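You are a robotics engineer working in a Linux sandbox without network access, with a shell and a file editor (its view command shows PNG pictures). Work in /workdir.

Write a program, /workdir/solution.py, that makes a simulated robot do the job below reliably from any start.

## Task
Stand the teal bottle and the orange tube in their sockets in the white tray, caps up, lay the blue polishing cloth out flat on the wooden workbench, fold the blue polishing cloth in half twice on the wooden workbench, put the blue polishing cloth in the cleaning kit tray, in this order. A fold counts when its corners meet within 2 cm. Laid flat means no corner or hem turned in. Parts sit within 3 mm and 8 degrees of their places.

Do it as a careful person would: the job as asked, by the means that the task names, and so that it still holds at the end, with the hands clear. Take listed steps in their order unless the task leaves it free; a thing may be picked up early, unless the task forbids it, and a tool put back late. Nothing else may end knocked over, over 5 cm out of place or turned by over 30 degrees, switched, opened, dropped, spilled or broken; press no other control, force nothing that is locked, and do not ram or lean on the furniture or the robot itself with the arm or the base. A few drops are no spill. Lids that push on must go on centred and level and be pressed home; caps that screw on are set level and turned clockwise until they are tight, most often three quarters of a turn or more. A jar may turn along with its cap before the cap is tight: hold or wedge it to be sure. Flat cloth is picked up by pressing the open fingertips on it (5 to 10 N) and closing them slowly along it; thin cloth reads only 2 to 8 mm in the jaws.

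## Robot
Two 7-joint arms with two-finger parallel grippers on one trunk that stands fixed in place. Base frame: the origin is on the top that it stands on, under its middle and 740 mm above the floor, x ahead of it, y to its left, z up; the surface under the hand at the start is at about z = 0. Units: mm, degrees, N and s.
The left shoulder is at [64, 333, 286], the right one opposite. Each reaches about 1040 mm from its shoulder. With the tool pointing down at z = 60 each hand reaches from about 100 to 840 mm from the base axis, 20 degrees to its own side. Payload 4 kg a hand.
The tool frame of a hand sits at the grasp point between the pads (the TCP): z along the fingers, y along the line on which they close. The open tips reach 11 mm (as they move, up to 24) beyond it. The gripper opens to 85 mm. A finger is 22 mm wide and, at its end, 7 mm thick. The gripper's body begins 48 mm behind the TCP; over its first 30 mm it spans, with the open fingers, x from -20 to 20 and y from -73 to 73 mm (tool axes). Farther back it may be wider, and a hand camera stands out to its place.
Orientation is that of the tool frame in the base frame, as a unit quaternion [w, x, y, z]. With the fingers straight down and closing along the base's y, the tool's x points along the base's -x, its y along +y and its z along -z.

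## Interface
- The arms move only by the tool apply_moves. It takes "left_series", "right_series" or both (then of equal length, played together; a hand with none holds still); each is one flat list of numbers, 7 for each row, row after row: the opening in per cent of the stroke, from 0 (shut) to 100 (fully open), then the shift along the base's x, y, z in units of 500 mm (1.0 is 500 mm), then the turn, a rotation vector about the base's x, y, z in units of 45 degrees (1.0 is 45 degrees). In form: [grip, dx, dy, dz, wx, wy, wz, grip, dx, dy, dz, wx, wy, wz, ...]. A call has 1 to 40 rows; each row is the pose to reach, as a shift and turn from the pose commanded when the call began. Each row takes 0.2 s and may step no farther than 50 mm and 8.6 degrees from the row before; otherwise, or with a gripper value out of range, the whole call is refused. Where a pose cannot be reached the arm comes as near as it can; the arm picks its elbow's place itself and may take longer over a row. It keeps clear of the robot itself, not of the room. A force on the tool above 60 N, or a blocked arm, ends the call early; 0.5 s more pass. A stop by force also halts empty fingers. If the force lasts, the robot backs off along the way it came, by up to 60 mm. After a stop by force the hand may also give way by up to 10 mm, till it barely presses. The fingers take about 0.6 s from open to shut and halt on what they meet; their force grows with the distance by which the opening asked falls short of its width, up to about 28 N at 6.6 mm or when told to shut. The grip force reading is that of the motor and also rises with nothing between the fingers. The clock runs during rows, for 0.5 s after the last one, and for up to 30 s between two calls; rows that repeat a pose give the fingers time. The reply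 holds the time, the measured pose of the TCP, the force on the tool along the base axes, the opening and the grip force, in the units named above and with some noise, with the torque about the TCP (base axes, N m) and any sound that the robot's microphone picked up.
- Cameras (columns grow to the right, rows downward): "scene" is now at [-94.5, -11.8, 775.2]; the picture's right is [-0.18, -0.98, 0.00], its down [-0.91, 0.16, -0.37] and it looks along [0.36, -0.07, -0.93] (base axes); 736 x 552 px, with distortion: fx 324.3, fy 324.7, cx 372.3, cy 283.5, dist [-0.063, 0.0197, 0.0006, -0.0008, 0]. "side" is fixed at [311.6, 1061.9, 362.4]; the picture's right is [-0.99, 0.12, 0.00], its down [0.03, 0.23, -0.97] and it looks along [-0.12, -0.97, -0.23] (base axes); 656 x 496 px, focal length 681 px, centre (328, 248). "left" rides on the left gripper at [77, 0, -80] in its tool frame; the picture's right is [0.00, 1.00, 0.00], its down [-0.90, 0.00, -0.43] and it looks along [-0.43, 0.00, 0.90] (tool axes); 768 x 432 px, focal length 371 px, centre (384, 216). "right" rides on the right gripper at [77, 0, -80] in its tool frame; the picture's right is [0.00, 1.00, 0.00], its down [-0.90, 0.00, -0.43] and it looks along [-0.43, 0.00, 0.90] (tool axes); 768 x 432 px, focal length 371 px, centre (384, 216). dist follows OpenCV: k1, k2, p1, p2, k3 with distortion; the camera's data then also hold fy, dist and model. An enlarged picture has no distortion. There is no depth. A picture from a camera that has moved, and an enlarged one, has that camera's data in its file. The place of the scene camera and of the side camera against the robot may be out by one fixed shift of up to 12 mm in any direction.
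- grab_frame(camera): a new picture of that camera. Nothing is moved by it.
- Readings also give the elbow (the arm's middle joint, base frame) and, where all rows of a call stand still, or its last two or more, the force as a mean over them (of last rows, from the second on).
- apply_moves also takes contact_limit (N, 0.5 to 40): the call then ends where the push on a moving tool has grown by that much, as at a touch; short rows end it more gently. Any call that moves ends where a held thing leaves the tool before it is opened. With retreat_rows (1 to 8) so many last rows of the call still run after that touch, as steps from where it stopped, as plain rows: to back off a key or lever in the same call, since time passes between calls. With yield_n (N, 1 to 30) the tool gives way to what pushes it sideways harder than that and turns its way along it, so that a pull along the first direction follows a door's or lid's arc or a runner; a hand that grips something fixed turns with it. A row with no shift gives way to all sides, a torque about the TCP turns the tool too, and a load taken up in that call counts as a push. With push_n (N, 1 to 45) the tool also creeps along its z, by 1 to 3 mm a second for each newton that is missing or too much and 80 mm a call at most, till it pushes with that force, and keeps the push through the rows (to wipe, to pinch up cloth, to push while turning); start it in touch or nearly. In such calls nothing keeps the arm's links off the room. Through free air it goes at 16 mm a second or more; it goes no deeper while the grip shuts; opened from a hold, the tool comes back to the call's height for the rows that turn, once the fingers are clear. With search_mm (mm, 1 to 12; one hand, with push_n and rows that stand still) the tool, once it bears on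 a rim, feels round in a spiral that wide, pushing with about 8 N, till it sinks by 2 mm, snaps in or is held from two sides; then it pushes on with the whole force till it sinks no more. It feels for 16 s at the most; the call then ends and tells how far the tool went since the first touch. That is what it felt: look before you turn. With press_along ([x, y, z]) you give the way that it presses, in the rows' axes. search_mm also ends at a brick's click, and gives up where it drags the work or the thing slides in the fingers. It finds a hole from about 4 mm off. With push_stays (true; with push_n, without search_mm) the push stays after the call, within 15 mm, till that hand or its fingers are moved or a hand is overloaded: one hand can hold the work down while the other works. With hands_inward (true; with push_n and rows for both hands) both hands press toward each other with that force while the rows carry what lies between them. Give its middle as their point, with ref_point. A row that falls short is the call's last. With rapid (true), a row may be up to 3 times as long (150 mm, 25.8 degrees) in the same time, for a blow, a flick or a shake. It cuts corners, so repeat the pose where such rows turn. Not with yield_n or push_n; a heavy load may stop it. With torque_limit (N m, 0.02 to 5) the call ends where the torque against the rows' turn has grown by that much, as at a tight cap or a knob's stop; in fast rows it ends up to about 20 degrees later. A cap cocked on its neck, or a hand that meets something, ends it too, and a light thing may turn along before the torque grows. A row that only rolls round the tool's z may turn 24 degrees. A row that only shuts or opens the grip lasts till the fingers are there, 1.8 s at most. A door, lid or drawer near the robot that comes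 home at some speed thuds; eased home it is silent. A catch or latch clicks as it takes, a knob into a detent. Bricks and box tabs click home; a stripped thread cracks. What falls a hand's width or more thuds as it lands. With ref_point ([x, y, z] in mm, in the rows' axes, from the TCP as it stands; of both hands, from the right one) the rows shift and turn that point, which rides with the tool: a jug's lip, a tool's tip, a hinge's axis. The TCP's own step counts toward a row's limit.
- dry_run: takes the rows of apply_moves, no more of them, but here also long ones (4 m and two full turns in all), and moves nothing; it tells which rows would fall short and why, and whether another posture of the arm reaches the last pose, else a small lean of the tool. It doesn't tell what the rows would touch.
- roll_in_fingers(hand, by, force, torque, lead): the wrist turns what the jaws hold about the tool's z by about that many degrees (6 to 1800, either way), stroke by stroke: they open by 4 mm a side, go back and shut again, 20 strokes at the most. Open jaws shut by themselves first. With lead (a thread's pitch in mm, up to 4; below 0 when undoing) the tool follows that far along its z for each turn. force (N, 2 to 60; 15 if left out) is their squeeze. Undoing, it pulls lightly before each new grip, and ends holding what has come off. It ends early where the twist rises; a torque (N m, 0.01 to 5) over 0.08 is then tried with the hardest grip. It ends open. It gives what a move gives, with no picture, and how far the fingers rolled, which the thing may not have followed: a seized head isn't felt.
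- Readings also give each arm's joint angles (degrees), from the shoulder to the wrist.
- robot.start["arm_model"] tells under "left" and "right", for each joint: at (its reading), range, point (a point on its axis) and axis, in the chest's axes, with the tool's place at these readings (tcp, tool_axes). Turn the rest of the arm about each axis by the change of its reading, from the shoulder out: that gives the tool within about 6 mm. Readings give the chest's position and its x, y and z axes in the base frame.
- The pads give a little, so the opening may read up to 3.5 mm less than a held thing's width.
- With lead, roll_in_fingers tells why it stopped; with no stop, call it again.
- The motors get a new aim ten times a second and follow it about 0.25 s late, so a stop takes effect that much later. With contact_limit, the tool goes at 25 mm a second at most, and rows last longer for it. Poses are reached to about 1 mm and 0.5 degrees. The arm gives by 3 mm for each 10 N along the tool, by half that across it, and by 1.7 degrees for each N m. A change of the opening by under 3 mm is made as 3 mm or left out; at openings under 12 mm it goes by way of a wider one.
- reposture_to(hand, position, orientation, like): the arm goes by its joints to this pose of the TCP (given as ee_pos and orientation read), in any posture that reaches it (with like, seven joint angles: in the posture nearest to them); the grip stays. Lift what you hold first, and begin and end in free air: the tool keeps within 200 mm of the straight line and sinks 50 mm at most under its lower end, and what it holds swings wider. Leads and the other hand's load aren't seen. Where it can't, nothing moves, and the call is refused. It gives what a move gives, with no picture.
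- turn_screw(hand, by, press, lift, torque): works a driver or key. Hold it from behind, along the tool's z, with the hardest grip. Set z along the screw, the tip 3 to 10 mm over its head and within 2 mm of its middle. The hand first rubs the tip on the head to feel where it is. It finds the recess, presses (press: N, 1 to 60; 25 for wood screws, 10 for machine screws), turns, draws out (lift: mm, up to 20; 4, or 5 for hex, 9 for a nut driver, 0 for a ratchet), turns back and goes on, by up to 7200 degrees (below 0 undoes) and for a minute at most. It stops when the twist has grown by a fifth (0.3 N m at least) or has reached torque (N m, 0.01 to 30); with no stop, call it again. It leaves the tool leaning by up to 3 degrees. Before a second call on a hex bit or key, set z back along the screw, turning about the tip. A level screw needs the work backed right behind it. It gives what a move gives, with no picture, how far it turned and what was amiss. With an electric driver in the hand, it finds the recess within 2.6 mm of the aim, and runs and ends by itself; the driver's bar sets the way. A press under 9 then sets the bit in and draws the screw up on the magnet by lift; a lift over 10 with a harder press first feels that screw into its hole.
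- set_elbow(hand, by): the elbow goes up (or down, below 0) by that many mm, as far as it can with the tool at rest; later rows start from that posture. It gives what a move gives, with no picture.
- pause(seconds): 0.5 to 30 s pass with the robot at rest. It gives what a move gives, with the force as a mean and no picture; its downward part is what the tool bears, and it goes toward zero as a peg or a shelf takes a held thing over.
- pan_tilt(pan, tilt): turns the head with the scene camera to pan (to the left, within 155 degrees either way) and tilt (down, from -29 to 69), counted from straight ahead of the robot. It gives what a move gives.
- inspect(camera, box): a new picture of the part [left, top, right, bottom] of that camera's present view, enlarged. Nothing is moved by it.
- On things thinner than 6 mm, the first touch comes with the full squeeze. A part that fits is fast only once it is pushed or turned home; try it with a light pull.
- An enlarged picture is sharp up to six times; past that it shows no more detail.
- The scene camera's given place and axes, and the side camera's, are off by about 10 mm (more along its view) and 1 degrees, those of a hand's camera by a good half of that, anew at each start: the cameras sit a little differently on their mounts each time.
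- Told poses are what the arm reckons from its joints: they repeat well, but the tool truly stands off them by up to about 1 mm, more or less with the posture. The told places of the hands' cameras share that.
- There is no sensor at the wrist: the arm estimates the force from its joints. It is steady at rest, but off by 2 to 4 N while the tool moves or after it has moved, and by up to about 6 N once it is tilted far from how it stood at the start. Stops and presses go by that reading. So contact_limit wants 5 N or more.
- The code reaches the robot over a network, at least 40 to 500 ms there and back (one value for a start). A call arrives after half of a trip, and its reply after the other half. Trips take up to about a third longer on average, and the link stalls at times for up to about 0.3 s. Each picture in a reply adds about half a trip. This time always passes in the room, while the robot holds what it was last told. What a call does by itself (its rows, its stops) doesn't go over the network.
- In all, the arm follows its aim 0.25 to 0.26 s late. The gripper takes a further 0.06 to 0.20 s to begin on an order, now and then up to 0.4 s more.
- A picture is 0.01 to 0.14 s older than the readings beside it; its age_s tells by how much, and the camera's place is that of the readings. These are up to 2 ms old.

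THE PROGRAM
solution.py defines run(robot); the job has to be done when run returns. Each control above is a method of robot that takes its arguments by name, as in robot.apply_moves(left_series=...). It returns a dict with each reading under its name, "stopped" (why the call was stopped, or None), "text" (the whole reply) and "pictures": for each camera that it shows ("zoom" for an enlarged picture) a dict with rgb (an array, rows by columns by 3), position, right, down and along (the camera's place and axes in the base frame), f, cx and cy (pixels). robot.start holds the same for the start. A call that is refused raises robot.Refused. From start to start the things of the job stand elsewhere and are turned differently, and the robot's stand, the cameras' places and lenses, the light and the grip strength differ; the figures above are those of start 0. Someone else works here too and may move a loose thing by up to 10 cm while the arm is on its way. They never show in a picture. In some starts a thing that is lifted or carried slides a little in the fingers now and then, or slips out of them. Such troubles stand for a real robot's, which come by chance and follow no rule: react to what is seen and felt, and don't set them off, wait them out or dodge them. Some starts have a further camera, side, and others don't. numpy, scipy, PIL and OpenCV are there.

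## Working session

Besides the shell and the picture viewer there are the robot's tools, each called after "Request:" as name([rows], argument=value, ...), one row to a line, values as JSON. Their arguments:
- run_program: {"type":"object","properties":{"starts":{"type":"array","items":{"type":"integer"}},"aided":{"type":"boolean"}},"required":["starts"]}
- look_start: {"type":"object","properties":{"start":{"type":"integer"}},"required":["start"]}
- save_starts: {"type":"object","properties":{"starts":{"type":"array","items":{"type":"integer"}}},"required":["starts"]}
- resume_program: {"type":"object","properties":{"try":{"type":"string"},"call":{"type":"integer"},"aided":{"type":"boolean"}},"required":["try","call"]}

Start 0 reads:
time: 0.0
left_ee_pos: [277.9, 253.4, 333.7]
left_orientation: [0.0, -0.001, 1.0, 0.0]
left_contact_force: [0.0, 0.0, 0.0]
left_wrist_torque: [0.0, 0.0, 0.0]
left_finger_gap: 85.3
left_finger_force: 0.0
left_joint angles: [54.7, -13.3, 27.2, 111.7, 6.1, 80.2, 150.8]
left_elbow: [11.0, 409.9, 696.0]
right_ee_pos: [447.1, -109.1, 218.3]
right_orientation: [0.0, 0.0, 1.0, 0.001]
right_contact_force: [0.0, 0.0, 0.0]
right_wrist_torque: [0.0, 0.0, 0.0]
right_finger_gap: 85.3
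right_finger_force: 0.0
right_joint angles: [8.7, 26.6, -30.6, 93.3, 14.6, 64.1, 136.9]
right_elbow: [244.1, -307.9, 664.0]
chest position: [0.0, 0.0, 285.9]
chest axes: [[1.0, 0.0004, 0.0], [-0.0004, 1.0, 0.0], [0.0, 0.0, 1.0]]
head pan, tilt: [-10.1, 68.3]
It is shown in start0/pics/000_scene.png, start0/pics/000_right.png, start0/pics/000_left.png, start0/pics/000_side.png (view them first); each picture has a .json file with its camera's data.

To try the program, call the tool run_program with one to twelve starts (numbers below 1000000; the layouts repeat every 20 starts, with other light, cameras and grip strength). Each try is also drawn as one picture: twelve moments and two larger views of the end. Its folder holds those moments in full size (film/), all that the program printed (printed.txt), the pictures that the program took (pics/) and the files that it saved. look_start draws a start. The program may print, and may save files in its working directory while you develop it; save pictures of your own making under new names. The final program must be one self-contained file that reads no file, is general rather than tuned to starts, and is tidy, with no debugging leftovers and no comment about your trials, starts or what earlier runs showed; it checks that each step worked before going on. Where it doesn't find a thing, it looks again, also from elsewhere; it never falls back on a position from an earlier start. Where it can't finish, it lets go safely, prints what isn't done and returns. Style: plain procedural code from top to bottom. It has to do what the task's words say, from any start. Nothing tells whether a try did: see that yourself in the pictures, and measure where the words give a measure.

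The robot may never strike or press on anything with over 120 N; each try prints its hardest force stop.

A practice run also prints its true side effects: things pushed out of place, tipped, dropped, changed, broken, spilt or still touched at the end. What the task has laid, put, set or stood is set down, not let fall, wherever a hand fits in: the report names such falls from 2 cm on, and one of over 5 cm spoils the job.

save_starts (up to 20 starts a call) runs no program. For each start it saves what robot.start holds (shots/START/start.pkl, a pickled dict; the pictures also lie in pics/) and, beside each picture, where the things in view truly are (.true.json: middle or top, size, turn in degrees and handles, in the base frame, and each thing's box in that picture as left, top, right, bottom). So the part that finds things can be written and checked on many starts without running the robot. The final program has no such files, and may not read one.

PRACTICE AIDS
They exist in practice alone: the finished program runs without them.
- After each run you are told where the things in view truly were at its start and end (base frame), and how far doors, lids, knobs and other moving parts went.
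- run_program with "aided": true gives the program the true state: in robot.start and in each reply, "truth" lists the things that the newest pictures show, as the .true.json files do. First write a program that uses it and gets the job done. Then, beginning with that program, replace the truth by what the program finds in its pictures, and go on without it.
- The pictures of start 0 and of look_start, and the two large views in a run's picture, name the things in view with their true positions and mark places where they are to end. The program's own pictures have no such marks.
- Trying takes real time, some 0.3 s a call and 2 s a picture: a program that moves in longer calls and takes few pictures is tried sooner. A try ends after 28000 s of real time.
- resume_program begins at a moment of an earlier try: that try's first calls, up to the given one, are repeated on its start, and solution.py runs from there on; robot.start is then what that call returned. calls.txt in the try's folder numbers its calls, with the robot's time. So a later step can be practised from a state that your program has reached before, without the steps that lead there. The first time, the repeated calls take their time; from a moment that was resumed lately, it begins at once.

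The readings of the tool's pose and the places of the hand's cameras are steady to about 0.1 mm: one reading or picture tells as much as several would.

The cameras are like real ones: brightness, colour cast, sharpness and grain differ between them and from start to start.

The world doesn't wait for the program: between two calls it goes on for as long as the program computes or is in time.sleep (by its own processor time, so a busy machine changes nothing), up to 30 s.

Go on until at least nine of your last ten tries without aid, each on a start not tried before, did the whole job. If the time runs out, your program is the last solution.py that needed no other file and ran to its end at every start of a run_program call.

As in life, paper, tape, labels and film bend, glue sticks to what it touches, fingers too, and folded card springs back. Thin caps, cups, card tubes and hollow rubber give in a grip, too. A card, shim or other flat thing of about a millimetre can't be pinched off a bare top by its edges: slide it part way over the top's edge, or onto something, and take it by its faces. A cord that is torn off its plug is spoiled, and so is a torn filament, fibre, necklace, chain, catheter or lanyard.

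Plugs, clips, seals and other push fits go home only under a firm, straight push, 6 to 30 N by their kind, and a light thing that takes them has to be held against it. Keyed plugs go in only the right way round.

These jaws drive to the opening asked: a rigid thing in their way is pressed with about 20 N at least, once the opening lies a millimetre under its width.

```bash
cd /workdir; ls -laR . | head -50; cat start0/pics/*.json; nproc; free -g; python3 -c "import cv2, scipy, numpy; print(cv2.__version__, scipy.__version__, numpy.__version__)"; pip list 2>/dev/null | head -50
```

```text
.:
total 16
drwxr-xr-x  4 agent agent 4096 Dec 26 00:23 .
drwxr-xr-x 22 root  root  4096 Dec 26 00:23 ..
drwxr-xr-x  2 agent agent 4096 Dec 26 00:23 pics
drwxr-xr-x  3 agent agent 4096 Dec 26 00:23 start0

./pics:
total 8
drwxr-xr-x 2 agent agent 4096 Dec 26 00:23 .
drwxr-xr-x 4 agent agent 4096 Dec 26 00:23 ..

./start0:
total 12
drwxr-xr-x 3 agent agent 4096 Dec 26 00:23 .
drwxr-xr-x 4 agent agent 4096 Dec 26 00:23 ..
drwxr-xr-x 2 agent agent 4096 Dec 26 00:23 pics

./start0/pics:
total 1672
drwxr-xr-x 2 agent agent   4096 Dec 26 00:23 .
drwxr-xr-x 3 agent agent   4096 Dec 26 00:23 ..
-rw-r--r-- 1 agent agent    193 Jan  1  1970 000_left.json
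-rw-r--r-- 1 agent agent 422730 Jan  1  1970 000_left.png
-rw-r--r-- 1 agent agent    192 Jan  1  1970 000_right.json
-rw-r--r-- 1 agent agent 354878 Jan  1  1970 000_right.png
-rw-r--r-- 1 agent agent    273 Jan  1  1970 000_scene.json
-rw-r--r-- 1 agent agent 496909 Jan  1  1970 000_scene.png
-rw-r--r-- 1 agent agent    195 Jan  1  1970 000_side.json
-rw-r--r-- 1 agent agent 403653 Jan  1  1970 000_side.png
{"position": [200.4, 253.6, 413.2], "right": [-0.0018, 1.0, -0.0003], "down": [0.9037, 0.0017, 0.4282], "along": [0.4282, 0.0005, -0.9037], "f": 370.8, "cx": 384.0, "cy": 216.0, "age_s": 0.031}{"position": [370.0, -109.0, 297.5], "right": [-0.0004, 1.0, 0.001], "down": [0.9033, -0.0001, 0.4291], "along": [0.4291, 0.001, -0.9033], "f": 370.8, "cx": 384.0, "cy": 216.0, "age_s": 0.044}{"position": [-94.5, -11.8, 775.2], "right": [-0.1757, -0.9844, 0.0], "down": [-0.9146, 0.1633, -0.3699], "along": [0.3641, -0.065, -0.9291], "f": 324.3, "cx": 372.3, "cy": 283.5, "fy": 324.7, "dist": [-0.063, 0.0197, 0.0006, -0.0008, 0], "model": "radial", "age_s": 0.024}{"position": [311.6, 1061.9, 362.4], "right": [-0.9927, 0.1205, 0.0], "down": [0.028, 0.2304, -0.9727], "along": [-0.1172, -0.9656, -0.2321], "f": 681.4, "cx": 328.0, "cy": 248.0, "age_s": 0.018}2
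               total        used        free      shared  buff/cache   available
Mem:               3           0           3           0           0           3
Swap:              0           0           0
4.12.0 1.16.1 2.3.5
```

View /workdir/start0/pics/000_scene.png

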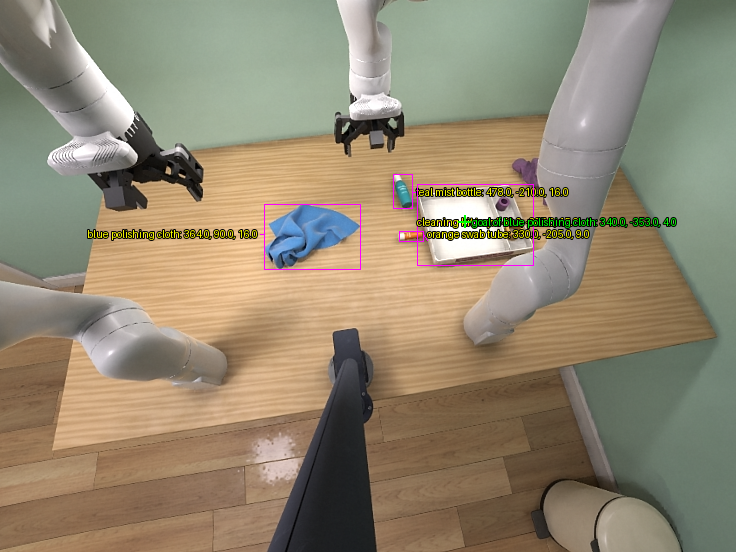

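View /workdir/start0/pics/000_right.png

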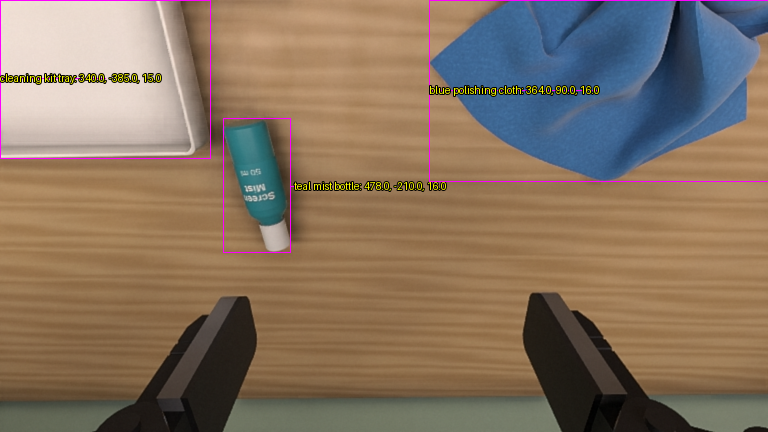

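View /workdir/start0/pics/000_left.png

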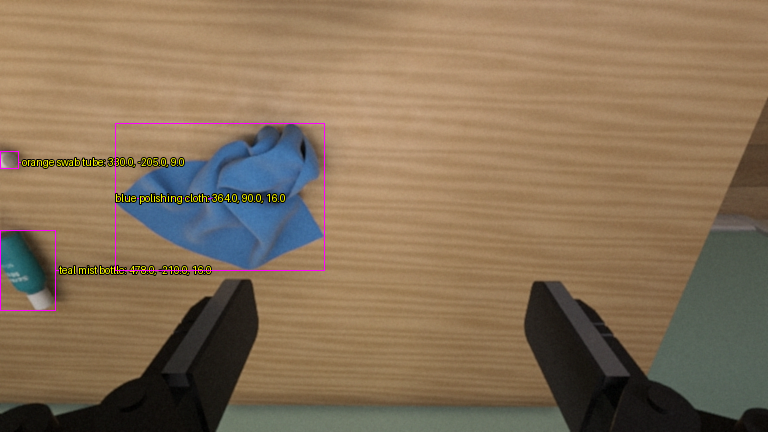

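View /workdir/start0/pics/000_side.png

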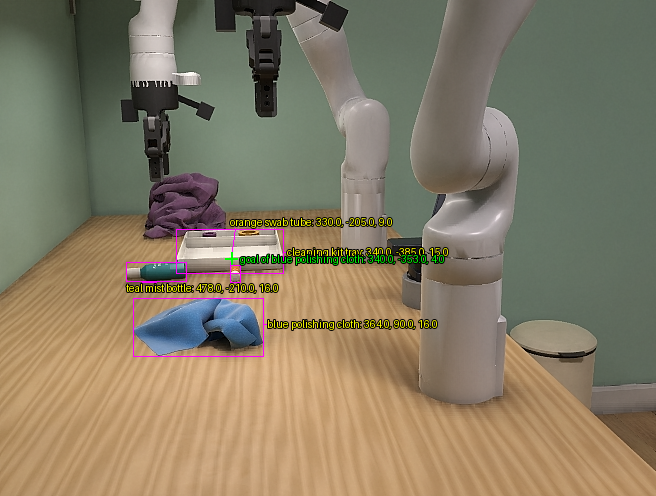

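Request:
save_starts(starts=[0,1,2,3,4,5,6,7,8,9,10,11,12,13,14,15,16,17,18,19])

```text
shots/0: start.pkl, pics/000_scene.true.json, pics/000_right.true.json, pics/000_left.true.json, pics/000_side.true.json
shots/1: start.pkl, pics/000_scene.true.json, pics/000_right.true.json, pics/000_left.true.json, pics/000_side.true.json
shots/2: start.pkl, pics/000_scene.true.json, pics/000_right.true.json, pics/000_left.true.json, pics/000_side.true.json
shots/3: start.pkl, pics/000_scene.true.json, pics/000_right.true.json, pics/000_left.true.json, pics/000_side.true.json
shots/4: start.pkl, pics/000_scene.true.json, pics/000_right.true.json, pics/000_left.true.json, pics/000_side.true.json
shots/5: start.pkl, pics/000_scene.true.json, pics/000_right.true.json, pics/000_left.true.json, pics/000_side.true.json
shots/6: start.pkl, pics/000_scene.true.json, pics/000_right.true.json, pics/000_left.true.json, pics/000_side.true.json
shots/7: start.pkl, pics/000_scene.true.json, pics/000_right.true.json, pics/000_left.true.json, pics/000_side.true.json
shots/8: start.pkl, pics/000_scene.true.json, pics/000_right.true.json, pics/000_left.true.json, pics/000_side.true.json
shots/9: start.pkl, pics/000_scene.true.json, pics/000_right.true.json, pics/000_left.true.json, pics/000_side.true.json
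shots/10: start.pkl, pics/000_scene.true.json, pics/000_right.true.json, pics/000_left.true.json, pics/000_side.true.json
shots/11: start.pkl, pics/000_scene.true.json, pics/000_right.true.json, pics/000_left.true.json, pics/000_side.true.json
shots/12: start.pkl, pics/000_scene.true.json, pics/000_right.true.json, pics/000_left.true.json, pics/000_side.true.json
shots/13: start.pkl, pics/000_scene.true.json, pics/000_right.true.json, pics/000_left.true.json, pics/000_side.true.json
shots/14: start.pkl, pics/000_scene.true.json, pics/000_right.true.json, pics/000_left.true.json, pics/000_side.true.json
shots/15: start.pkl, pics/000_scene.true.json, pics/000_right.true.json, pics/000_left.true.json, pics/000_side.true.json
shots/16: start.pkl, pics/000_scene.true.json, pics/000_right.true.json, pics/000_left.true.json, pics/000_side.true.json
shots/17: start.pkl, pics/000_scene.true.json, pics/000_right.true.json, pics/000_left.true.json, pics/000_side.true.json
shots/18: start.pkl, pics/000_scene.true.json, pics/000_right.true.json, pics/000_left.true.json, pics/000_side.true.json
shots/19: start.pkl, pics/000_scene.true.json, pics/000_right.true.json, pics/000_left.true.json, pics/000_side.true.json
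```

```bash
cd /workdir; ls shots/0 shots/0/pics; cat shots/0/pics/000_scene.true.json; echo; python3 -c "
import pickle
d=pickle.load(open('shots/0/start.pkl','rb'))
for k,v in d.items():
    if k=='pictures':
        for c,p in v.items(): print(c,{a:(b if a!='rgb' else b.shape) for a,b in p.items()})
    else: print(k,repr(v))
"
python3 - <<'E'
import json
for s in range(20):
    t=json.load(open(f'/workdir/shots/{s}/pics/000_scene.true.json'))
    print(s,json.dumps(t))
E
```

```text
shots/0:
pics
start.pkl

shots/0/pics:
000_left.json
000_left.png
000_left.true.json
000_right.json
000_right.png
000_right.true.json
000_scene.json
000_scene.png
000_scene.true.json
000_side.json
000_side.png
000_side.true.json
{"time_s": 0.0, "things": [{"name": "teal mist bottle", "centre": [478.0, -210.0, 16.0], "size": [32.0, 32.0, 108.0], "yaw": -84.0, "tilt": 90, "foot_top_z": [0.0, 32.0], "box": [393, 174, 412, 208]}, {"name": "orange swab tube", "centre": [330.0, -205.0, 9.0], "size": [19.0, 19.0, 64.0], "yaw": 0.0, "tilt": 89, "foot_top_z": [0.0, 19.0], "box": [399, 231, 423, 241]}, {"name": "blue polishing cloth", "centre": [364.0, 90.0, 16.0], "corners": [[288.0, 146.0, 1.0], [385.0, -76.0, 1.0], [459.0, 14.0, 1.0], [431.0, 176.0, 1.0]], "top_z": 52.0, "own_corners": [[296.0, 162.0, 13.0], [351.0, 89.0, 1.0], [385.0, -76.0, 1.0], [431.0, 176.0, 1.0]], "lies_open": 0.36, "box": [264, 204, 360, 269]}, {"name": "wooden workbench", "top": [339.0, -135.0, 0.0], "size": [1580.0, 798.0], "yaw": 90.0}, {"name": "cleaning kit tray", "top": [340.0, -353.0, 4.0], "size": [198.0, 200.0], "yaw": 90.0}, {"name": "cleaning kit tray", "centre": [340.0, -385.0, 15.0], "size": [270.0, 210.0, 30.0], "yaw": -90.0, "tilt": 0, "foot_top_z": [0.0, 30.0], "box": [417, 184, 533, 265]}]}
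stopped None
text 'time: 0.0\nleft_ee_pos: [277.9, 253.4, 333.7]\nleft_orientation: [0.0, -0.001, 1.0, 0.0]\nleft_contact_force: [0.0, 0.0, 0.0]\nleft_wrist_torque: [0.0, 0.0, 0.0]\nleft_finger_gap: 85.3\nleft_finger_force: 0.0\nleft_joint angles: [54.7, -13.3, 27.2, 111.7, 6.1, 80.2, 150.8]\nleft_elbow: [11.0, 409.9, 696.0]\nright_ee_pos: [447.1, -109.1, 218.3]\nright_orientation: [0.0, 0.0, 1.0, 0.001]\nright_contact_force: [0.0, 0.0, 0.0]\nright_wrist_torque: [0.0, 0.0, 0.0]\nright_finger_gap: 85.3\nright_finger_force: 0.0\nright_joint angles: [8.7, 26.6, -30.6, 93.3, 14.6, 64.1, 136.9]\nright_elbow: [244.1, -307.9, 664.0]\nchest position: [0.0, 0.0, 285.9]\nchest axes: [[1.0, 0.0004, 0.0], [-0.0004, 1.0, 0.0], [0.0, 0.0, 1.0]]\nhead pan, tilt: [-10.1, 68.3]'
time 0.0
left_ee_pos [277.9, 253.4, 333.7]
left_orientation [0.0, -0.001, 1.0, 0.0]
left_contact_force [0.0, 0.0, 0.0]
left_wrist_torque [0.0, 0.0, 0.0]
left_finger_gap 85.3
left_finger_force 0.0
left_joint angles [54.7, -13.3, 27.2, 111.7, 6.1, 80.2, 150.8]
left_elbow [11.0, 409.9, 696.0]
right_ee_pos [447.1, -109.1, 218.3]
right_orientation [0.0, 0.0, 1.0, 0.001]
right_contact_force [0.0, 0.0, 0.0]
right_wrist_torque [0.0, 0.0, 0.0]
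right_finger_gap 85.3
right_finger_force 0.0
right_joint angles [8.7, 26.6, -30.6, 93.3, 14.6, 64.1, 136.9]
right_elbow [244.1, -307.9, 664.0]
chest position [0.0, 0.0, 285.9]
chest axes [[1.0, 0.0004, 0.0], [-0.0004, 1.0, 0.0], [0.0, 0.0, 1.0]]
head pan, tilt [-10.1, 68.3]
scene {'position': array([-94.5, -11.8, 775.2]), 'right': array([-0.1757, -0.9844,  0.    ]), 'down': array([-0.9146,  0.1633, -0.3699]), 'along': array([ 0.3641, -0.065 , -0.9291]), 'f': 324.3, 'cx': 372.3, 'cy': 283.5, 'fy': 324.7, 'dist': array([-0.063 ,  0.0197,  0.0006, -0.0008,  0.    ]), 'model': 'radial', 'age_s': 0.024, 'rgb': (552, 736, 3)}
right {'position': array([ 370. , -109. ,  297.5]), 'right': array([-4.e-04,  1.e+00,  1.e-03]), 'down': array([ 9.033e-01, -1.000e-04,  4.291e-01]), 'along': array([ 0.4291,  0.001 , -0.9033]), 'f': 370.8, 'cx': 384.0, 'cy': 216.0, 'age_s': 0.044, 'rgb': (432, 768, 3)}
left {'position': array([200.4, 253.6, 413.2]), 'right': array([-1.8e-03,  1.0e+00, -3.0e-04]), 'down': array([0.9037, 0.0017, 0.4282]), 'along': array([ 4.282e-01,  5.000e-04, -9.037e-01]), 'f': 370.8, 'cx': 384.0, 'cy': 216.0, 'age_s': 0.031, 'rgb': (432, 768, 3)}
side {'position': array([ 311.6, 1061.9,  362.4]), 'right': array([-0.9927,  0.1205,  0.    ]), 'down': array([ 0.028 ,  0.2304, -0.9727]), 'along': array([-0.1172, -0.9656, -0.2321]), 'f': 681.4, 'cx': 328.0, 'cy': 248.0, 'age_s': 0.018, 'rgb': (496, 656, 3)}
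arm_model {'left': {'at': [54.74, -13.31, 27.25, 111.75, 6.13, 80.2, 150.78], 'range': [[-175.0, 175.0], [-126.0, 126.0], [-175.0, 175.0], [2.0, 145.0], [-175.0, 175.0], [-117.0, 117.0], [-175.0, 175.0]], 'point': [[60.0, 330.0, -128.3], [64.4, 333.1, 0.0], [41.6, 376.3, 204.8], [10.7, 410.3, 410.2], [187.0, 304.6, 375.3], [278.1, 253.5, 357.2], [277.9, 253.4, 189.8]], 'axis': [[0.0, 0.0, -1.0], [0.8165, 0.5773, 0.0], [-0.1329, 0.1879, 0.9732], [0.4687, 0.8771, -0.1054], [0.8604, -0.4802, -0.1706], [0.4874, 0.8732, -0.0002], [-0.0004, 0.0, -1.0]], 'slides': [False, False, False, False, False, False, False], 'tcp': [277.9, 253.4, 47.7], 'tool_axes': [[-1.0, -0.001, 0.0004], [-0.001, 1.0, 0.0], [-0.0004, 0.0, -1.0]]}, 'right': {'at': [8.71, 26.6, -30.59, 93.29, 14.6, 64.1, 136.92], 'range': [[-175.0, 175.0], [-126.0, 126.0], [-175.0, 175.0], [2.0, 145.0], [-175.0, 175.0], [-117.0, 117.0], [-175.0, 175.0]], 'point': [[60.0, -330.0, -128.3], [60.8, -335.3, 0.0], [154.9, -327.3, 188.2], [244.3, -308.1, 377.7], [377.6, -175.0, 288.3], [447.1, -109.7, 242.1], [447.0, -109.4, 74.7]], 'axis': [[0.0, 0.0, 1.0], [-0.1515, 0.9885, 0.0], [-0.4425, -0.0678, -0.8942], [-0.5802, 0.782, 0.2278], [-0.6573, -0.6147, 0.436], [-0.6827, 0.7307, 0.001], [0.0, -0.0014, 1.0]], 'slides': [False, False, False, False, False, False, False], 'tcp': [447.0, -109.2, -67.4], 'tool_axes': [[-1.0, 0.0005, 0.0], [0.0005, 1.0, 0.0014], [0.0, 0.0014, -1.0]]}}
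0 {"time_s": 0.0, "things": [{"name": "teal mist bottle", "centre": [478.0, -210.0, 16.0], "size": [32.0, 32.0, 108.0], "yaw": -84.0, "tilt": 90, "foot_top_z": [0.0, 32.0], "box": [393, 174, 412, 208]}, {"name": "orange swab tube", "centre": [330.0, -205.0, 9.0], "size": [19.0, 19.0, 64.0], "yaw": 0.0, "tilt": 89, "foot_top_z": [0.0, 19.0], "box": [399, 231, 423, 241]}, {"name": "blue polishing cloth", "centre": [364.0, 90.0, 16.0], "corners": [[288.0, 146.0, 1.0], [385.0, -76.0, 1.0], [459.0, 14.0, 1.0], [431.0, 176.0, 1.0]], "top_z": 52.0, "own_corners": [[296.0, 162.0, 13.0], [351.0, 89.0, 1.0], [385.0, -76.0, 1.0], [431.0, 176.0, 1.0]], "lies_open": 0.36, "box": [264, 204, 360, 269]}, {"name": "wooden workbench", "top": [339.0, -135.0, 0.0], "size": [1580.0, 798.0], "yaw": 90.0}, {"name": "cleaning kit tray", "top": [340.0, -353.0, 4.0], "size": [198.0, 200.0], "yaw": 90.0}, {"name": "cleaning kit tray", "centre": [340.0, -385.0, 15.0], "size": [270.0, 210.0, 30.0], "yaw": -90.0, "tilt": 0, "foot_top_z": [0.0, 30.0], "box": [417, 184, 533, 265]}]}
1 {"time_s": 0.0, "things": [{"name": "teal mist bottle", "centre": [441.0, -202.0, 16.0], "size": [32.0, 32.0, 108.0], "yaw": -94.0, "tilt": 90, "foot_top_z": [0.0, 32.0], "box": [409, 169, 425, 208]}, {"name": "orange swab tube", "centre": [330.0, -205.0, 9.0], "size": [19.0, 19.0, 64.0], "yaw": 0.0, "tilt": 89, "foot_top_z": [0.0, 19.0], "box": [412, 220, 439, 230]}, {"name": "blue polishing cloth", "centre": [364.0, 90.0, 16.0], "corners": [[288.0, 145.0, 1.0], [385.0, -77.0, 1.0], [459.0, 14.0, 1.0], [431.0, 175.0, 1.0]], "top_z": 52.0, "own_corners": [[296.0, 162.0, 13.0], [351.0, 89.0, 1.0], [385.0, -77.0, 1.0], [431.0, 175.0, 1.0]], "lies_open": 0.36, "box": [270, 193, 371, 263]}, {"name": "wooden workbench", "top":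 [339.0, -135.0, 0.0], "size": [1580.0, 798.0], "yaw": 90.0}, {"name": "cleaning kit tray", "top": [340.0, -354.0, 4.0], "size": [198.0, 200.0], "yaw": 90.0}, {"name": "cleaning kit tray", "centre": [340.0, -385.0, 15.0], "size": [270.0, 210.0, 30.0], "yaw": -90.0, "tilt": 0, "foot_top_z": [0.0, 30.0], "box": [433, 167, 559, 257]}]}
2 {"time_s": 0.0, "things": [{"name": "teal mist bottle", "centre": [444.0, -187.0, 16.0], "size": [32.0, 32.0, 108.0], "yaw": -95.0, "tilt": 90, "foot_top_z": [0.0, 32.0], "box": [384, 182, 398, 218]}, {"name": "orange swab tube", "centre": [330.0, -205.0, 9.0], "size": [19.0, 19.0, 64.0], "yaw": 0.0, "tilt": 89, "foot_top_z": [0.0, 19.0], "box": [394, 227, 419, 238]}, {"name": "blue polishing cloth", "centre": [364.0, 90.0, 16.0], "corners": [[288.0, 146.0, 1.0], [385.0, -76.0, 1.0], [459.0, 14.0, 1.0], [431.0, 176.0, 1.0]], "top_z": 52.0, "own_corners": [[296.0, 162.0, 13.0], [351.0, 89.0, 1.0], [385.0, -76.0, 1.0], [431.0, 176.0, 1.0]], "lies_open": 0.36, "box": [264, 209, 357, 275]}, {"name": "wooden workbench", "top": [339.0, -135.0, 0.0], "size": [1580.0, 798.0], "yaw": 90.0}, {"name": "cleaning kit tray", "top": [340.0, -353.0, 4.0], "size": [198.0, 200.0], "yaw": 90.0}, {"name": "cleaning kit tray", "centre": [340.0, -385.0, 15.0], "size": [270.0, 210.0, 30.0], "yaw": -90.0, "tilt": 0, "foot_top_z": [0.0, 30.0], "box": [410, 174, 528, 260]}]}
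3 {"time_s": 0.0, "things": [{"name": "teal mist bottle", "centre": [437.0, -155.0, 16.0], "size": [32.0, 32.0, 108.0], "yaw": -85.0, "tilt": 90, "foot_top_z": [0.0, 32.0], "box": [391, 175, 410, 213]}, {"name": "orange swab tube", "centre": [330.0, -155.0, 9.0], "size": [19.0, 19.0, 64.0], "yaw": 0.0, "tilt": 89, "foot_top_z": [0.0, 19.0], "box": [392, 224, 419, 235]}, {"name": "blue polishing cloth", "centre": [364.0, 140.0, 16.0], "corners": [[288.0, 196.0, 1.0], [385.0, -26.0, 1.0], [459.0, 64.0, 1.0], [430.0, 226.0, 1.0]], "top_z": 52.0, "own_corners": [[296.0, 212.0, 13.0], [351.0, 139.0, 1.0], [385.0, -26.0, 1.0], [430.0, 226.0, 1.0]], "lies_open": 0.36, "box": [251, 194, 353, 263]}, {"name": "wooden workbench", "top": [339.0, -85.0, 0.0], "size": [1580.0, 798.0], "yaw": 90.0}, {"name": "cleaning kit tray", "top": [340.0, -303.0, 4.0], "size": [198.0, 200.0], "yaw": 90.0}, {"name": "cleaning kit tray", "centre": [340.0, -335.0, 15.0], "size": [270.0, 210.0, 30.0], "yaw": -90.0, "tilt": 0, "foot_top_z": [0.0, 30.0], "box": [415, 175, 536, 261]}]}
4 {"time_s": 0.0, "things": [{"name": "teal mist bottle", "centre": [468.0, -188.0, 16.0], "size": [32.0, 32.0, 108.0], "yaw": -97.0, "tilt": 90, "foot_top_z": [0.0, 32.0], "box": [398, 196, 413, 233]}, {"name": "orange swab tube", "centre": [330.0, -205.0, 9.0], "size": [19.0, 19.0, 64.0], "yaw": 0.0, "tilt": 89, "foot_top_z": [0.0, 19.0], "box": [409, 252, 434, 263]}, {"name": "blue polishing cloth", "centre": [364.0, 90.0, 16.0], "corners": [[288.0, 146.0, 1.0], [385.0, -76.0, 1.0], [459.0, 14.0, 1.0], [431.0, 176.0, 1.0]], "top_z": 52.0, "own_corners": [[296.0, 162.0, 13.0], [351.0, 89.0, 1.0], [385.0, -76.0, 1.0], [431.0, 176.0, 1.0]], "lies_open": 0.36, "box": [269, 226, 369, 294]}, {"name": "wooden workbench", "top":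 [339.0, -135.0, 0.0], "size": [1580.0, 798.0], "yaw": 90.0}, {"name": "cleaning kit tray", "top": [340.0, -353.0, 4.0], "size": [198.0, 200.0], "yaw": 90.0}, {"name": "cleaning kit tray", "centre": [340.0, -385.0, 15.0], "size": [270.0, 210.0, 30.0], "yaw": -90.0, "tilt": 0, "foot_top_z": [0.0, 30.0], "box": [428, 202, 552, 289]}]}
5 {"time_s": 0.0, "things": [{"name": "teal mist bottle", "centre": [422.0, -195.0, 16.0], "size": [32.0, 32.0, 108.0], "yaw": -93.0, "tilt": 90, "foot_top_z": [0.0, 32.0], "box": [383, 187, 401, 227]}, {"name": "orange swab tube", "centre": [330.0, -205.0, 9.0], "size": [19.0, 19.0, 64.0], "yaw": 0.0, "tilt": 89, "foot_top_z": [0.0, 19.0], "box": [390, 232, 416, 243]}, {"name": "blue polishing cloth", "centre": [364.0, 90.0, 16.0], "corners": [[288.0, 146.0, 1.0], [385.0, -76.0, 1.0], [459.0, 14.0, 1.0], [431.0, 176.0, 1.0]], "top_z": 52.0, "own_corners": [[296.0, 162.0, 13.0], [351.0, 89.0, 1.0], [385.0, -76.0, 1.0], [431.0, 176.0, 1.0]], "lies_open": 0.36, "box": [243, 208, 348, 281]}, {"name": "wooden workbench", "top": [339.0, -135.0, 0.0], "size": [1580.0, 798.0], "yaw": 90.0}, {"name": "cleaning kit tray", "top": [340.0, -353.0, 4.0], "size": [198.0, 200.0], "yaw": 90.0}, {"name": "cleaning kit tray", "centre": [340.0, -385.0, 15.0], "size": [270.0, 210.0, 30.0], "yaw": -90.0, "tilt": 0, "foot_top_z": [0.0, 30.0], "box": [409, 175, 537, 268]}]}
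6 {"time_s": 0.0, "things": [{"name": "teal mist bottle", "centre": [459.0, -197.0, 16.0], "size": [32.0, 32.0, 108.0], "yaw": -87.0, "tilt": 90, "foot_top_z": [0.0, 32.0], "box": [376, 179, 397, 214]}, {"name": "orange swab tube", "centre": [330.0, -205.0, 9.0], "size": [19.0, 19.0, 64.0], "yaw": 0.0, "tilt": 89, "foot_top_z": [0.0, 19.0], "box": [388, 230, 413, 241]}, {"name": "blue polishing cloth", "centre": [364.0, 90.0, 16.0], "corners": [[288.0, 146.0, 1.0], [385.0, -76.0, 1.0], [459.0, 14.0, 1.0], [431.0, 176.0, 1.0]], "top_z": 52.0, "own_corners": [[296.0, 162.0, 13.0], [351.0, 89.0, 1.0], [385.0, -76.0, 1.0], [431.0, 176.0, 1.0]], "lies_open": 0.36, "box": [252, 211, 349, 280]}, {"name": "wooden workbench", "top": [339.0, -135.0, 0.0], "size": [1580.0, 798.0], "yaw": 90.0}, {"name": "cleaning kit tray", "top": [340.0, -353.0, 4.0], "size": [198.0, 200.0], "yaw": 90.0}, {"name": "cleaning kit tray", "centre": [340.0, -385.0, 15.0], "size": [270.0, 210.0, 30.0], "yaw": -90.0, "tilt": 0, "foot_top_z": [0.0, 30.0], "box": [405, 176, 525, 264]}]}
7 {"time_s": 0.0, "things": [{"name": "teal mist bottle", "centre": [467.0, -184.0, 16.0], "size": [32.0, 32.0, 108.0], "yaw": -71.0, "tilt": 90, "foot_top_z": [0.0, 32.0], "box": [391, 175, 419, 210]}, {"name": "orange swab tube", "centre": [330.0, -205.0, 9.0], "size": [19.0, 19.0, 64.0], "yaw": 0.0, "tilt": 89, "foot_top_z": [0.0, 19.0], "box": [410, 229, 436, 241]}, {"name": "blue polishing cloth", "centre": [364.0, 90.0, 16.0], "corners": [[288.0, 146.0, 1.0], [385.0, -76.0, 1.0], [459.0, 14.0, 1.0], [431.0, 176.0, 1.0]], "top_z": 52.0, "own_corners": [[296.0, 162.0, 13.0], [351.0, 89.0, 1.0], [385.0, -76.0, 1.0], [431.0, 176.0, 1.0]], "lies_open": 0.36, "box": [270, 203, 370, 272]}, {"name": "wooden workbench", "top":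 [339.0, -135.0, 0.0], "size": [1580.0, 798.0], "yaw": 90.0}, {"name": "cleaning kit tray", "top": [340.0, -353.0, 4.0], "size": [198.0, 200.0], "yaw": 90.0}, {"name": "cleaning kit tray", "centre": [340.0, -385.0, 15.0], "size": [270.0, 210.0, 30.0], "yaw": -90.0, "tilt": 0, "foot_top_z": [0.0, 30.0], "box": [430, 178, 554, 265]}]}
8 {"time_s": 0.0, "things": [{"name": "teal mist bottle", "centre": [463.0, -199.0, 16.0], "size": [32.0, 32.0, 108.0], "yaw": -87.0, "tilt": 90, "foot_top_z": [0.0, 32.0], "box": [389, 168, 409, 206]}, {"name": "orange swab tube", "centre": [330.0, -205.0, 9.0], "size": [19.0, 19.0, 64.0], "yaw": 0.0, "tilt": 89, "foot_top_z": [0.0, 19.0], "box": [397, 225, 424, 236]}, {"name": "blue polishing cloth", "centre": [364.0, 90.0, 16.0], "corners": [[288.0, 146.0, 1.0], [385.0, -76.0, 1.0], [459.0, 14.0, 1.0], [431.0, 176.0, 1.0]], "top_z": 52.0, "own_corners": [[296.0, 162.0, 13.0], [351.0, 89.0, 1.0], [385.0, -76.0, 1.0], [431.0, 176.0, 1.0]], "lies_open": 0.36, "box": [250, 198, 356, 270]}, {"name": "wooden workbench", "top": [339.0, -135.0, 0.0], "size": [1580.0, 798.0], "yaw": 90.0}, {"name": "cleaning kit tray", "top": [340.0, -353.0, 4.0], "size": [198.0, 200.0], "yaw": 90.0}, {"name": "cleaning kit tray", "centre": [340.0, -385.0, 15.0], "size": [270.0, 210.0, 30.0], "yaw": -90.0, "tilt": 0, "foot_top_z": [0.0, 30.0], "box": [417, 173, 545, 263]}]}
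9 {"time_s": 0.0, "things": [{"name": "teal mist bottle", "centre": [476.0, -201.0, 16.0], "size": [32.0, 32.0, 108.0], "yaw": -79.0, "tilt": 90, "foot_top_z": [0.0, 32.0], "box": [376, 168, 400, 202]}, {"name": "orange swab tube", "centre": [330.0, -205.0, 9.0], "size": [19.0, 19.0, 64.0], "yaw": 0.0, "tilt": 89, "foot_top_z": [0.0, 19.0], "box": [389, 223, 414, 235]}, {"name": "blue polishing cloth", "centre": [364.0, 90.0, 16.0], "corners": [[288.0, 146.0, 1.0], [385.0, -76.0, 1.0], [459.0, 14.0, 1.0], [431.0, 176.0, 1.0]], "top_z": 52.0, "own_corners": [[296.0, 162.0, 13.0], [351.0, 89.0, 1.0], [385.0, -76.0, 1.0], [431.0, 176.0, 1.0]], "lies_open": 0.36, "box": [254, 204, 350, 271]}, {"name": "wooden workbench", "top": [339.0, -135.0, 0.0], "size": [1580.0, 798.0], "yaw": 90.0}, {"name": "cleaning kit tray", "top": [340.0, -353.0, 4.0], "size": [198.0, 200.0], "yaw": 90.0}, {"name": "cleaning kit tray", "centre": [340.0, -385.0, 15.0], "size": [270.0, 210.0, 30.0], "yaw": -90.0, "tilt": 0, "foot_top_z": [0.0, 30.0], "box": [407, 170, 526, 257]}]}
10 {"time_s": 0.0, "things": [{"name": "teal mist bottle", "centre": [461.0, -196.0, 16.0], "size": [32.0, 32.0, 108.0], "yaw": -100.0, "tilt": 90, "foot_top_z": [0.0, 32.0], "box": [396, 188, 409, 227]}, {"name": "orange swab tube", "centre": [330.0, -205.0, 9.0], "size": [19.0, 19.0, 64.0], "yaw": 0.0, "tilt": 89, "foot_top_z": [0.0, 19.0], "box": [403, 244, 429, 255]}, {"name": "blue polishing cloth", "centre": [364.0, 90.0, 16.0], "corners": [[288.0, 146.0, 1.0], [385.0, -76.0, 1.0], [459.0, 14.0, 1.0], [431.0, 176.0, 1.0]], "top_z": 52.0, "own_corners": [[296.0, 162.0, 13.0], [351.0, 89.0, 1.0], [385.0, -76.0, 1.0], [431.0, 176.0, 1.0]], "lies_open": 0.36, "box": [260, 217, 363, 288]}, {"name": "wooden workbench", "top":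 [339.0, -135.0, 0.0], "size": [1580.0, 798.0], "yaw": 90.0}, {"name": "cleaning kit tray", "top": [340.0, -353.0, 4.0], "size": [198.0, 200.0], "yaw": 90.0}, {"name": "cleaning kit tray", "centre": [340.0, -385.0, 15.0], "size": [270.0, 210.0, 30.0], "yaw": -90.0, "tilt": 0, "foot_top_z": [0.0, 30.0], "box": [424, 192, 549, 281]}]}
11 {"time_s": 0.0, "things": [{"name": "teal mist bottle", "centre": [469.0, -191.0, 16.0], "size": [32.0, 32.0, 108.0], "yaw": -111.0, "tilt": 90, "foot_top_z": [0.0, 32.0], "box": [389, 166, 405, 202]}, {"name": "orange swab tube", "centre": [330.0, -205.0, 9.0], "size": [19.0, 19.0, 64.0], "yaw": 0.0, "tilt": 89, "foot_top_z": [0.0, 19.0], "box": [400, 222, 425, 232]}, {"name": "blue polishing cloth", "centre": [364.0, 90.0, 16.0], "corners": [[288.0, 146.0, 1.0], [385.0, -76.0, 1.0], [459.0, 14.0, 1.0], [431.0, 176.0, 1.0]], "top_z": 52.0, "own_corners": [[296.0, 162.0, 13.0], [351.0, 89.0, 1.0], [385.0, -76.0, 1.0], [431.0, 176.0, 1.0]], "lies_open": 0.36, "box": [264, 196, 361, 263]}, {"name": "wooden workbench", "top": [339.0, -135.0, 0.0], "size": [1580.0, 798.0], "yaw": 90.0}, {"name": "cleaning kit tray", "top": [340.0, -353.0, 4.0], "size": [198.0, 200.0], "yaw": 90.0}, {"name": "cleaning kit tray", "centre": [340.0, -385.0, 15.0], "size": [270.0, 210.0, 30.0], "yaw": -90.0, "tilt": 0, "foot_top_z": [0.0, 30.0], "box": [419, 173, 538, 257]}]}
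12 {"time_s": 0.0, "things": [{"name": "teal mist bottle", "centre": [436.0, -203.0, 16.0], "size": [32.0, 32.0, 108.0], "yaw": -101.0, "tilt": 90, "foot_top_z": [0.0, 32.0], "box": [408, 171, 421, 211]}, {"name": "orange swab tube", "centre": [330.0, -205.0, 9.0], "size": [19.0, 19.0, 64.0], "yaw": 0.0, "tilt": 89, "foot_top_z": [0.0, 19.0], "box": [411, 221, 438, 232]}, {"name": "blue polishing cloth", "centre": [364.0, 90.0, 16.0], "corners": [[288.0, 146.0, 1.0], [385.0, -76.0, 1.0], [459.0, 14.0, 1.0], [431.0, 176.0, 1.0]], "top_z": 52.0, "own_corners": [[296.0, 162.0, 13.0], [351.0, 89.0, 1.0], [385.0, -76.0, 1.0], [431.0, 176.0, 1.0]], "lies_open": 0.36, "box": [267, 194, 370, 264]}, {"name": "wooden workbench", "top": [339.0, -135.0, 0.0], "size": [1580.0, 798.0], "yaw": 90.0}, {"name": "cleaning kit tray", "top": [340.0, -353.0, 4.0], "size": [198.0, 200.0], "yaw": 90.0}]}
13 {"time_s": 0.0, "things": [{"name": "teal mist bottle", "centre": [472.0, -195.0, 16.0], "size": [32.0, 32.0, 108.0], "yaw": -112.0, "tilt": 90, "foot_top_z": [0.0, 32.0], "box": [381, 171, 396, 207]}, {"name": "orange swab tube", "centre": [330.0, -205.0, 9.0], "size": [19.0, 19.0, 64.0], "yaw": 0.0, "tilt": 89, "foot_top_z": [0.0, 19.0], "box": [393, 227, 418, 238]}, {"name": "blue polishing cloth", "centre": [364.0, 90.0, 16.0], "corners": [[288.0, 146.0, 1.0], [385.0, -76.0, 1.0], [459.0, 14.0, 1.0], [431.0, 176.0, 1.0]], "top_z": 52.0, "own_corners": [[296.0, 162.0, 13.0], [351.0, 89.0, 1.0], [385.0, -76.0, 1.0], [431.0, 176.0, 1.0]], "lies_open": 0.36, "box": [260, 207, 354, 276]}, {"name": "wooden workbench", "top": [339.0, -135.0, 0.0], "size": [1580.0, 798.0], "yaw": 90.0}, {"name": "cleaning kit tray", "top": [340.0, -353.0, 4.0], "size": [198.0, 200.0], "yaw": 90.0}]}
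14 {"time_s": 0.0, "things": [{"name": "teal mist bottle", "centre": [475.0, -187.0, 16.0], "size": [32.0, 32.0, 108.0], "yaw": -73.0, "tilt": 90, "foot_top_z": [0.0, 32.0], "box": [384, 162, 412, 198]}, {"name": "orange swab tube", "centre": [330.0, -205.0, 9.0], "size": [19.0, 19.0, 64.0], "yaw": 0.0, "tilt": 89, "foot_top_z": [0.0, 19.0], "box": [402, 222, 429, 233]}, {"name": "blue polishing cloth", "centre": [364.0, 90.0, 16.0], "corners": [[288.0, 145.0, 1.0], [385.0, -77.0, 1.0], [459.0, 14.0, 1.0], [431.0, 175.0, 1.0]], "top_z": 52.0, "own_corners": [[296.0, 162.0, 13.0], [351.0, 89.0, 1.0], [385.0, -77.0, 1.0], [431.0, 175.0, 1.0]], "lies_open": 0.36, "box": [256, 194, 360, 267]}, {"name": "wooden workbench", "top": [339.0, -135.0, 0.0], "size": [1580.0, 798.0], "yaw": 90.0}, {"name": "cleaning kit tray", "top": [340.0, -354.0, 4.0], "size": [198.0, 200.0], "yaw": 90.0}, {"name": "cleaning kit tray", "centre": [340.0, -385.0, 15.0], "size": [270.0, 210.0, 30.0], "yaw": -90.0, "tilt": 0, "foot_top_z": [0.0, 30.0], "box": [423, 169, 550, 259]}]}
15 {"time_s": 0.0, "things": [{"name": "teal mist bottle", "centre": [464.0, -209.0, 16.0], "size": [32.0, 32.0, 108.0], "yaw": -90.0, "tilt": 90, "foot_top_z": [0.0, 32.0], "box": [396, 168, 414, 205]}, {"name": "orange swab tube", "centre": [330.0, -205.0, 9.0], "size": [19.0, 19.0, 64.0], "yaw": 0.0, "tilt": 89, "foot_top_z": [0.0, 19.0], "box": [401, 223, 427, 235]}, {"name": "blue polishing cloth", "centre": [364.0, 90.0, 16.0], "corners": [[288.0, 146.0, 1.0], [385.0, -76.0, 1.0], [459.0, 14.0, 1.0], [431.0, 176.0, 1.0]], "top_z": 52.0, "own_corners": [[296.0, 162.0, 13.0], [351.0, 89.0, 1.0], [385.0, -76.0, 1.0], [431.0, 176.0, 1.0]], "lies_open": 0.36, "box": [262, 200, 361, 270]}, {"name": "wooden workbench", "top":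 [339.0, -135.0, 0.0], "size": [1580.0, 798.0], "yaw": 90.0}, {"name": "cleaning kit tray", "top": [340.0, -353.0, 4.0], "size": [198.0, 200.0], "yaw": 90.0}, {"name": "cleaning kit tray", "centre": [340.0, -385.0, 15.0], "size": [270.0, 210.0, 30.0], "yaw": -90.0, "tilt": 0, "foot_top_z": [0.0, 30.0], "box": [420, 170, 544, 259]}]}
16 {"time_s": 0.0, "things": [{"name": "teal mist bottle", "centre": [467.0, -196.0, 16.0], "size": [32.0, 32.0, 108.0], "yaw": -96.0, "tilt": 90, "foot_top_z": [0.0, 32.0], "box": [409, 188, 424, 225]}, {"name": "orange swab tube", "centre": [330.0, -205.0, 9.0], "size": [19.0, 19.0, 64.0], "yaw": 0.0, "tilt": 89, "foot_top_z": [0.0, 19.0], "box": [417, 244, 443, 255]}, {"name": "blue polishing cloth", "centre": [364.0, 90.0, 16.0], "corners": [[288.0, 145.0, 1.0], [385.0, -77.0, 1.0], [459.0, 14.0, 1.0], [431.0, 175.0, 1.0]], "top_z": 52.0, "own_corners": [[296.0, 162.0, 13.0], [351.0, 89.0, 1.0], [385.0, -77.0, 1.0], [431.0, 175.0, 1.0]], "lies_open": 0.36, "box": [280, 219, 378, 287]}, {"name": "wooden workbench", "top": [339.0, -135.0, 0.0], "size": [1580.0, 798.0], "yaw": 90.0}, {"name": "cleaning kit tray", "top": [340.0, -354.0, 4.0], "size": [198.0, 200.0], "yaw": 90.0}]}
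17 {"time_s": 0.0, "things": [{"name": "teal mist bottle", "centre": [364.0, -238.0, 16.0], "size": [32.0, 32.0, 108.0], "yaw": -89.0, "tilt": 90, "foot_top_z": [0.0, 32.0], "box": [526, 269, 542, 317]}, {"name": "orange swab tube", "centre": [280.0, -255.0, 9.0], "size": [19.0, 19.0, 64.0], "yaw": 0.0, "tilt": 89, "foot_top_z": [0.0, 19.0], "box": [523, 322, 556, 336]}, {"name": "blue polishing cloth", "centre": [314.0, 40.0, 16.0], "corners": [[238.0, 96.0, 1.0], [335.0, -127.0, 1.0], [409.0, -36.0, 1.0], [381.0, 125.0, 1.0]], "top_z": 52.0, "own_corners": [[246.0, 112.0, 13.0], [301.0, 39.0, 1.0], [335.0, -127.0, 1.0], [381.0, 125.0, 1.0]], "lies_open": 0.36, "box": [364, 250, 480, 319]}, {"name": "wooden workbench", "top": [289.0, -185.0, 0.0], "size": [1580.0, 798.0], "yaw": 90.0}, {"name": "cleaning kit tray", "top": [290.0, -403.0, 4.0], "size": [198.0, 200.0], "yaw": 90.0}, {"name": "cleaning kit tray", "centre": [290.0, -435.0, 15.0], "size": [270.0, 210.0, 30.0], "yaw": -90.0, "tilt": 0, "foot_top_z": [0.0, 30.0], "box": [558, 283, 701, 391]}]}
18 {"time_s": 0.0, "things": [{"name": "teal mist bottle", "centre": [413.0, -189.0, 16.0], "size": [32.0, 32.0, 108.0], "yaw": -103.0, "tilt": 90, "foot_top_z": [0.0, 32.0], "box": [401, 177, 415, 217]}, {"name": "orange swab tube", "centre": [330.0, -205.0, 9.0], "size": [19.0, 19.0, 64.0], "yaw": 0.0, "tilt": 89, "foot_top_z": [0.0, 19.0], "box": [408, 219, 434, 229]}, {"name": "blue polishing cloth", "centre": [364.0, 90.0, 16.0], "corners": [[288.0, 146.0, 1.0], [385.0, -76.0, 1.0], [459.0, 14.0, 1.0], [431.0, 176.0, 1.0]], "top_z": 52.0, "own_corners": [[296.0, 162.0, 13.0], [351.0, 89.0, 1.0], [385.0, -76.0, 1.0], [431.0, 176.0, 1.0]], "lies_open": 0.36, "box": [266, 192, 367, 262]}, {"name": "wooden workbench", "top":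 [339.0, -135.0, 0.0], "size": [1580.0, 798.0], "yaw": 90.0}, {"name": "cleaning kit tray", "top": [340.0, -353.0, 4.0], "size": [198.0, 200.0], "yaw": 90.0}, {"name": "cleaning kit tray", "centre": [340.0, -385.0, 15.0], "size": [270.0, 210.0, 30.0], "yaw": -90.0, "tilt": 0, "foot_top_z": [0.0, 30.0], "box": [428, 166, 554, 255]}]}
19 {"time_s": 0.0, "things": [{"name": "teal mist bottle", "centre": [479.0, -190.0, 16.0], "size": [32.0, 32.0, 108.0], "yaw": -89.0, "tilt": 90, "foot_top_z": [0.0, 32.0], "box": [394, 167, 412, 205]}, {"name": "orange swab tube", "centre": [330.0, -205.0, 9.0], "size": [19.0, 19.0, 64.0], "yaw": 0.0, "tilt": 89, "foot_top_z": [0.0, 19.0], "box": [406, 228, 433, 238]}, {"name": "blue polishing cloth", "centre": [364.0, 90.0, 16.0], "corners": [[288.0, 146.0, 1.0], [385.0, -76.0, 1.0], [459.0, 14.0, 1.0], [431.0, 176.0, 1.0]], "top_z": 52.0, "own_corners": [[296.0, 162.0, 13.0], [351.0, 89.0, 1.0], [385.0, -76.0, 1.0], [431.0, 176.0, 1.0]], "lies_open": 0.36, "box": [265, 201, 366, 272]}, {"name": "wooden workbench", "top": [339.0, -135.0, 0.0], "size": [1580.0, 798.0], "yaw": 90.0}, {"name": "cleaning kit tray", "top": [340.0, -353.0, 4.0], "size": [198.0, 200.0], "yaw": 90.0}, {"name": "cleaning kit tray", "centre": [340.0, -385.0, 15.0], "size": [270.0, 210.0, 30.0], "yaw": -90.0, "tilt": 0, "foot_top_z": [0.0, 30.0], "box": [426, 175, 551, 264]}]}
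```

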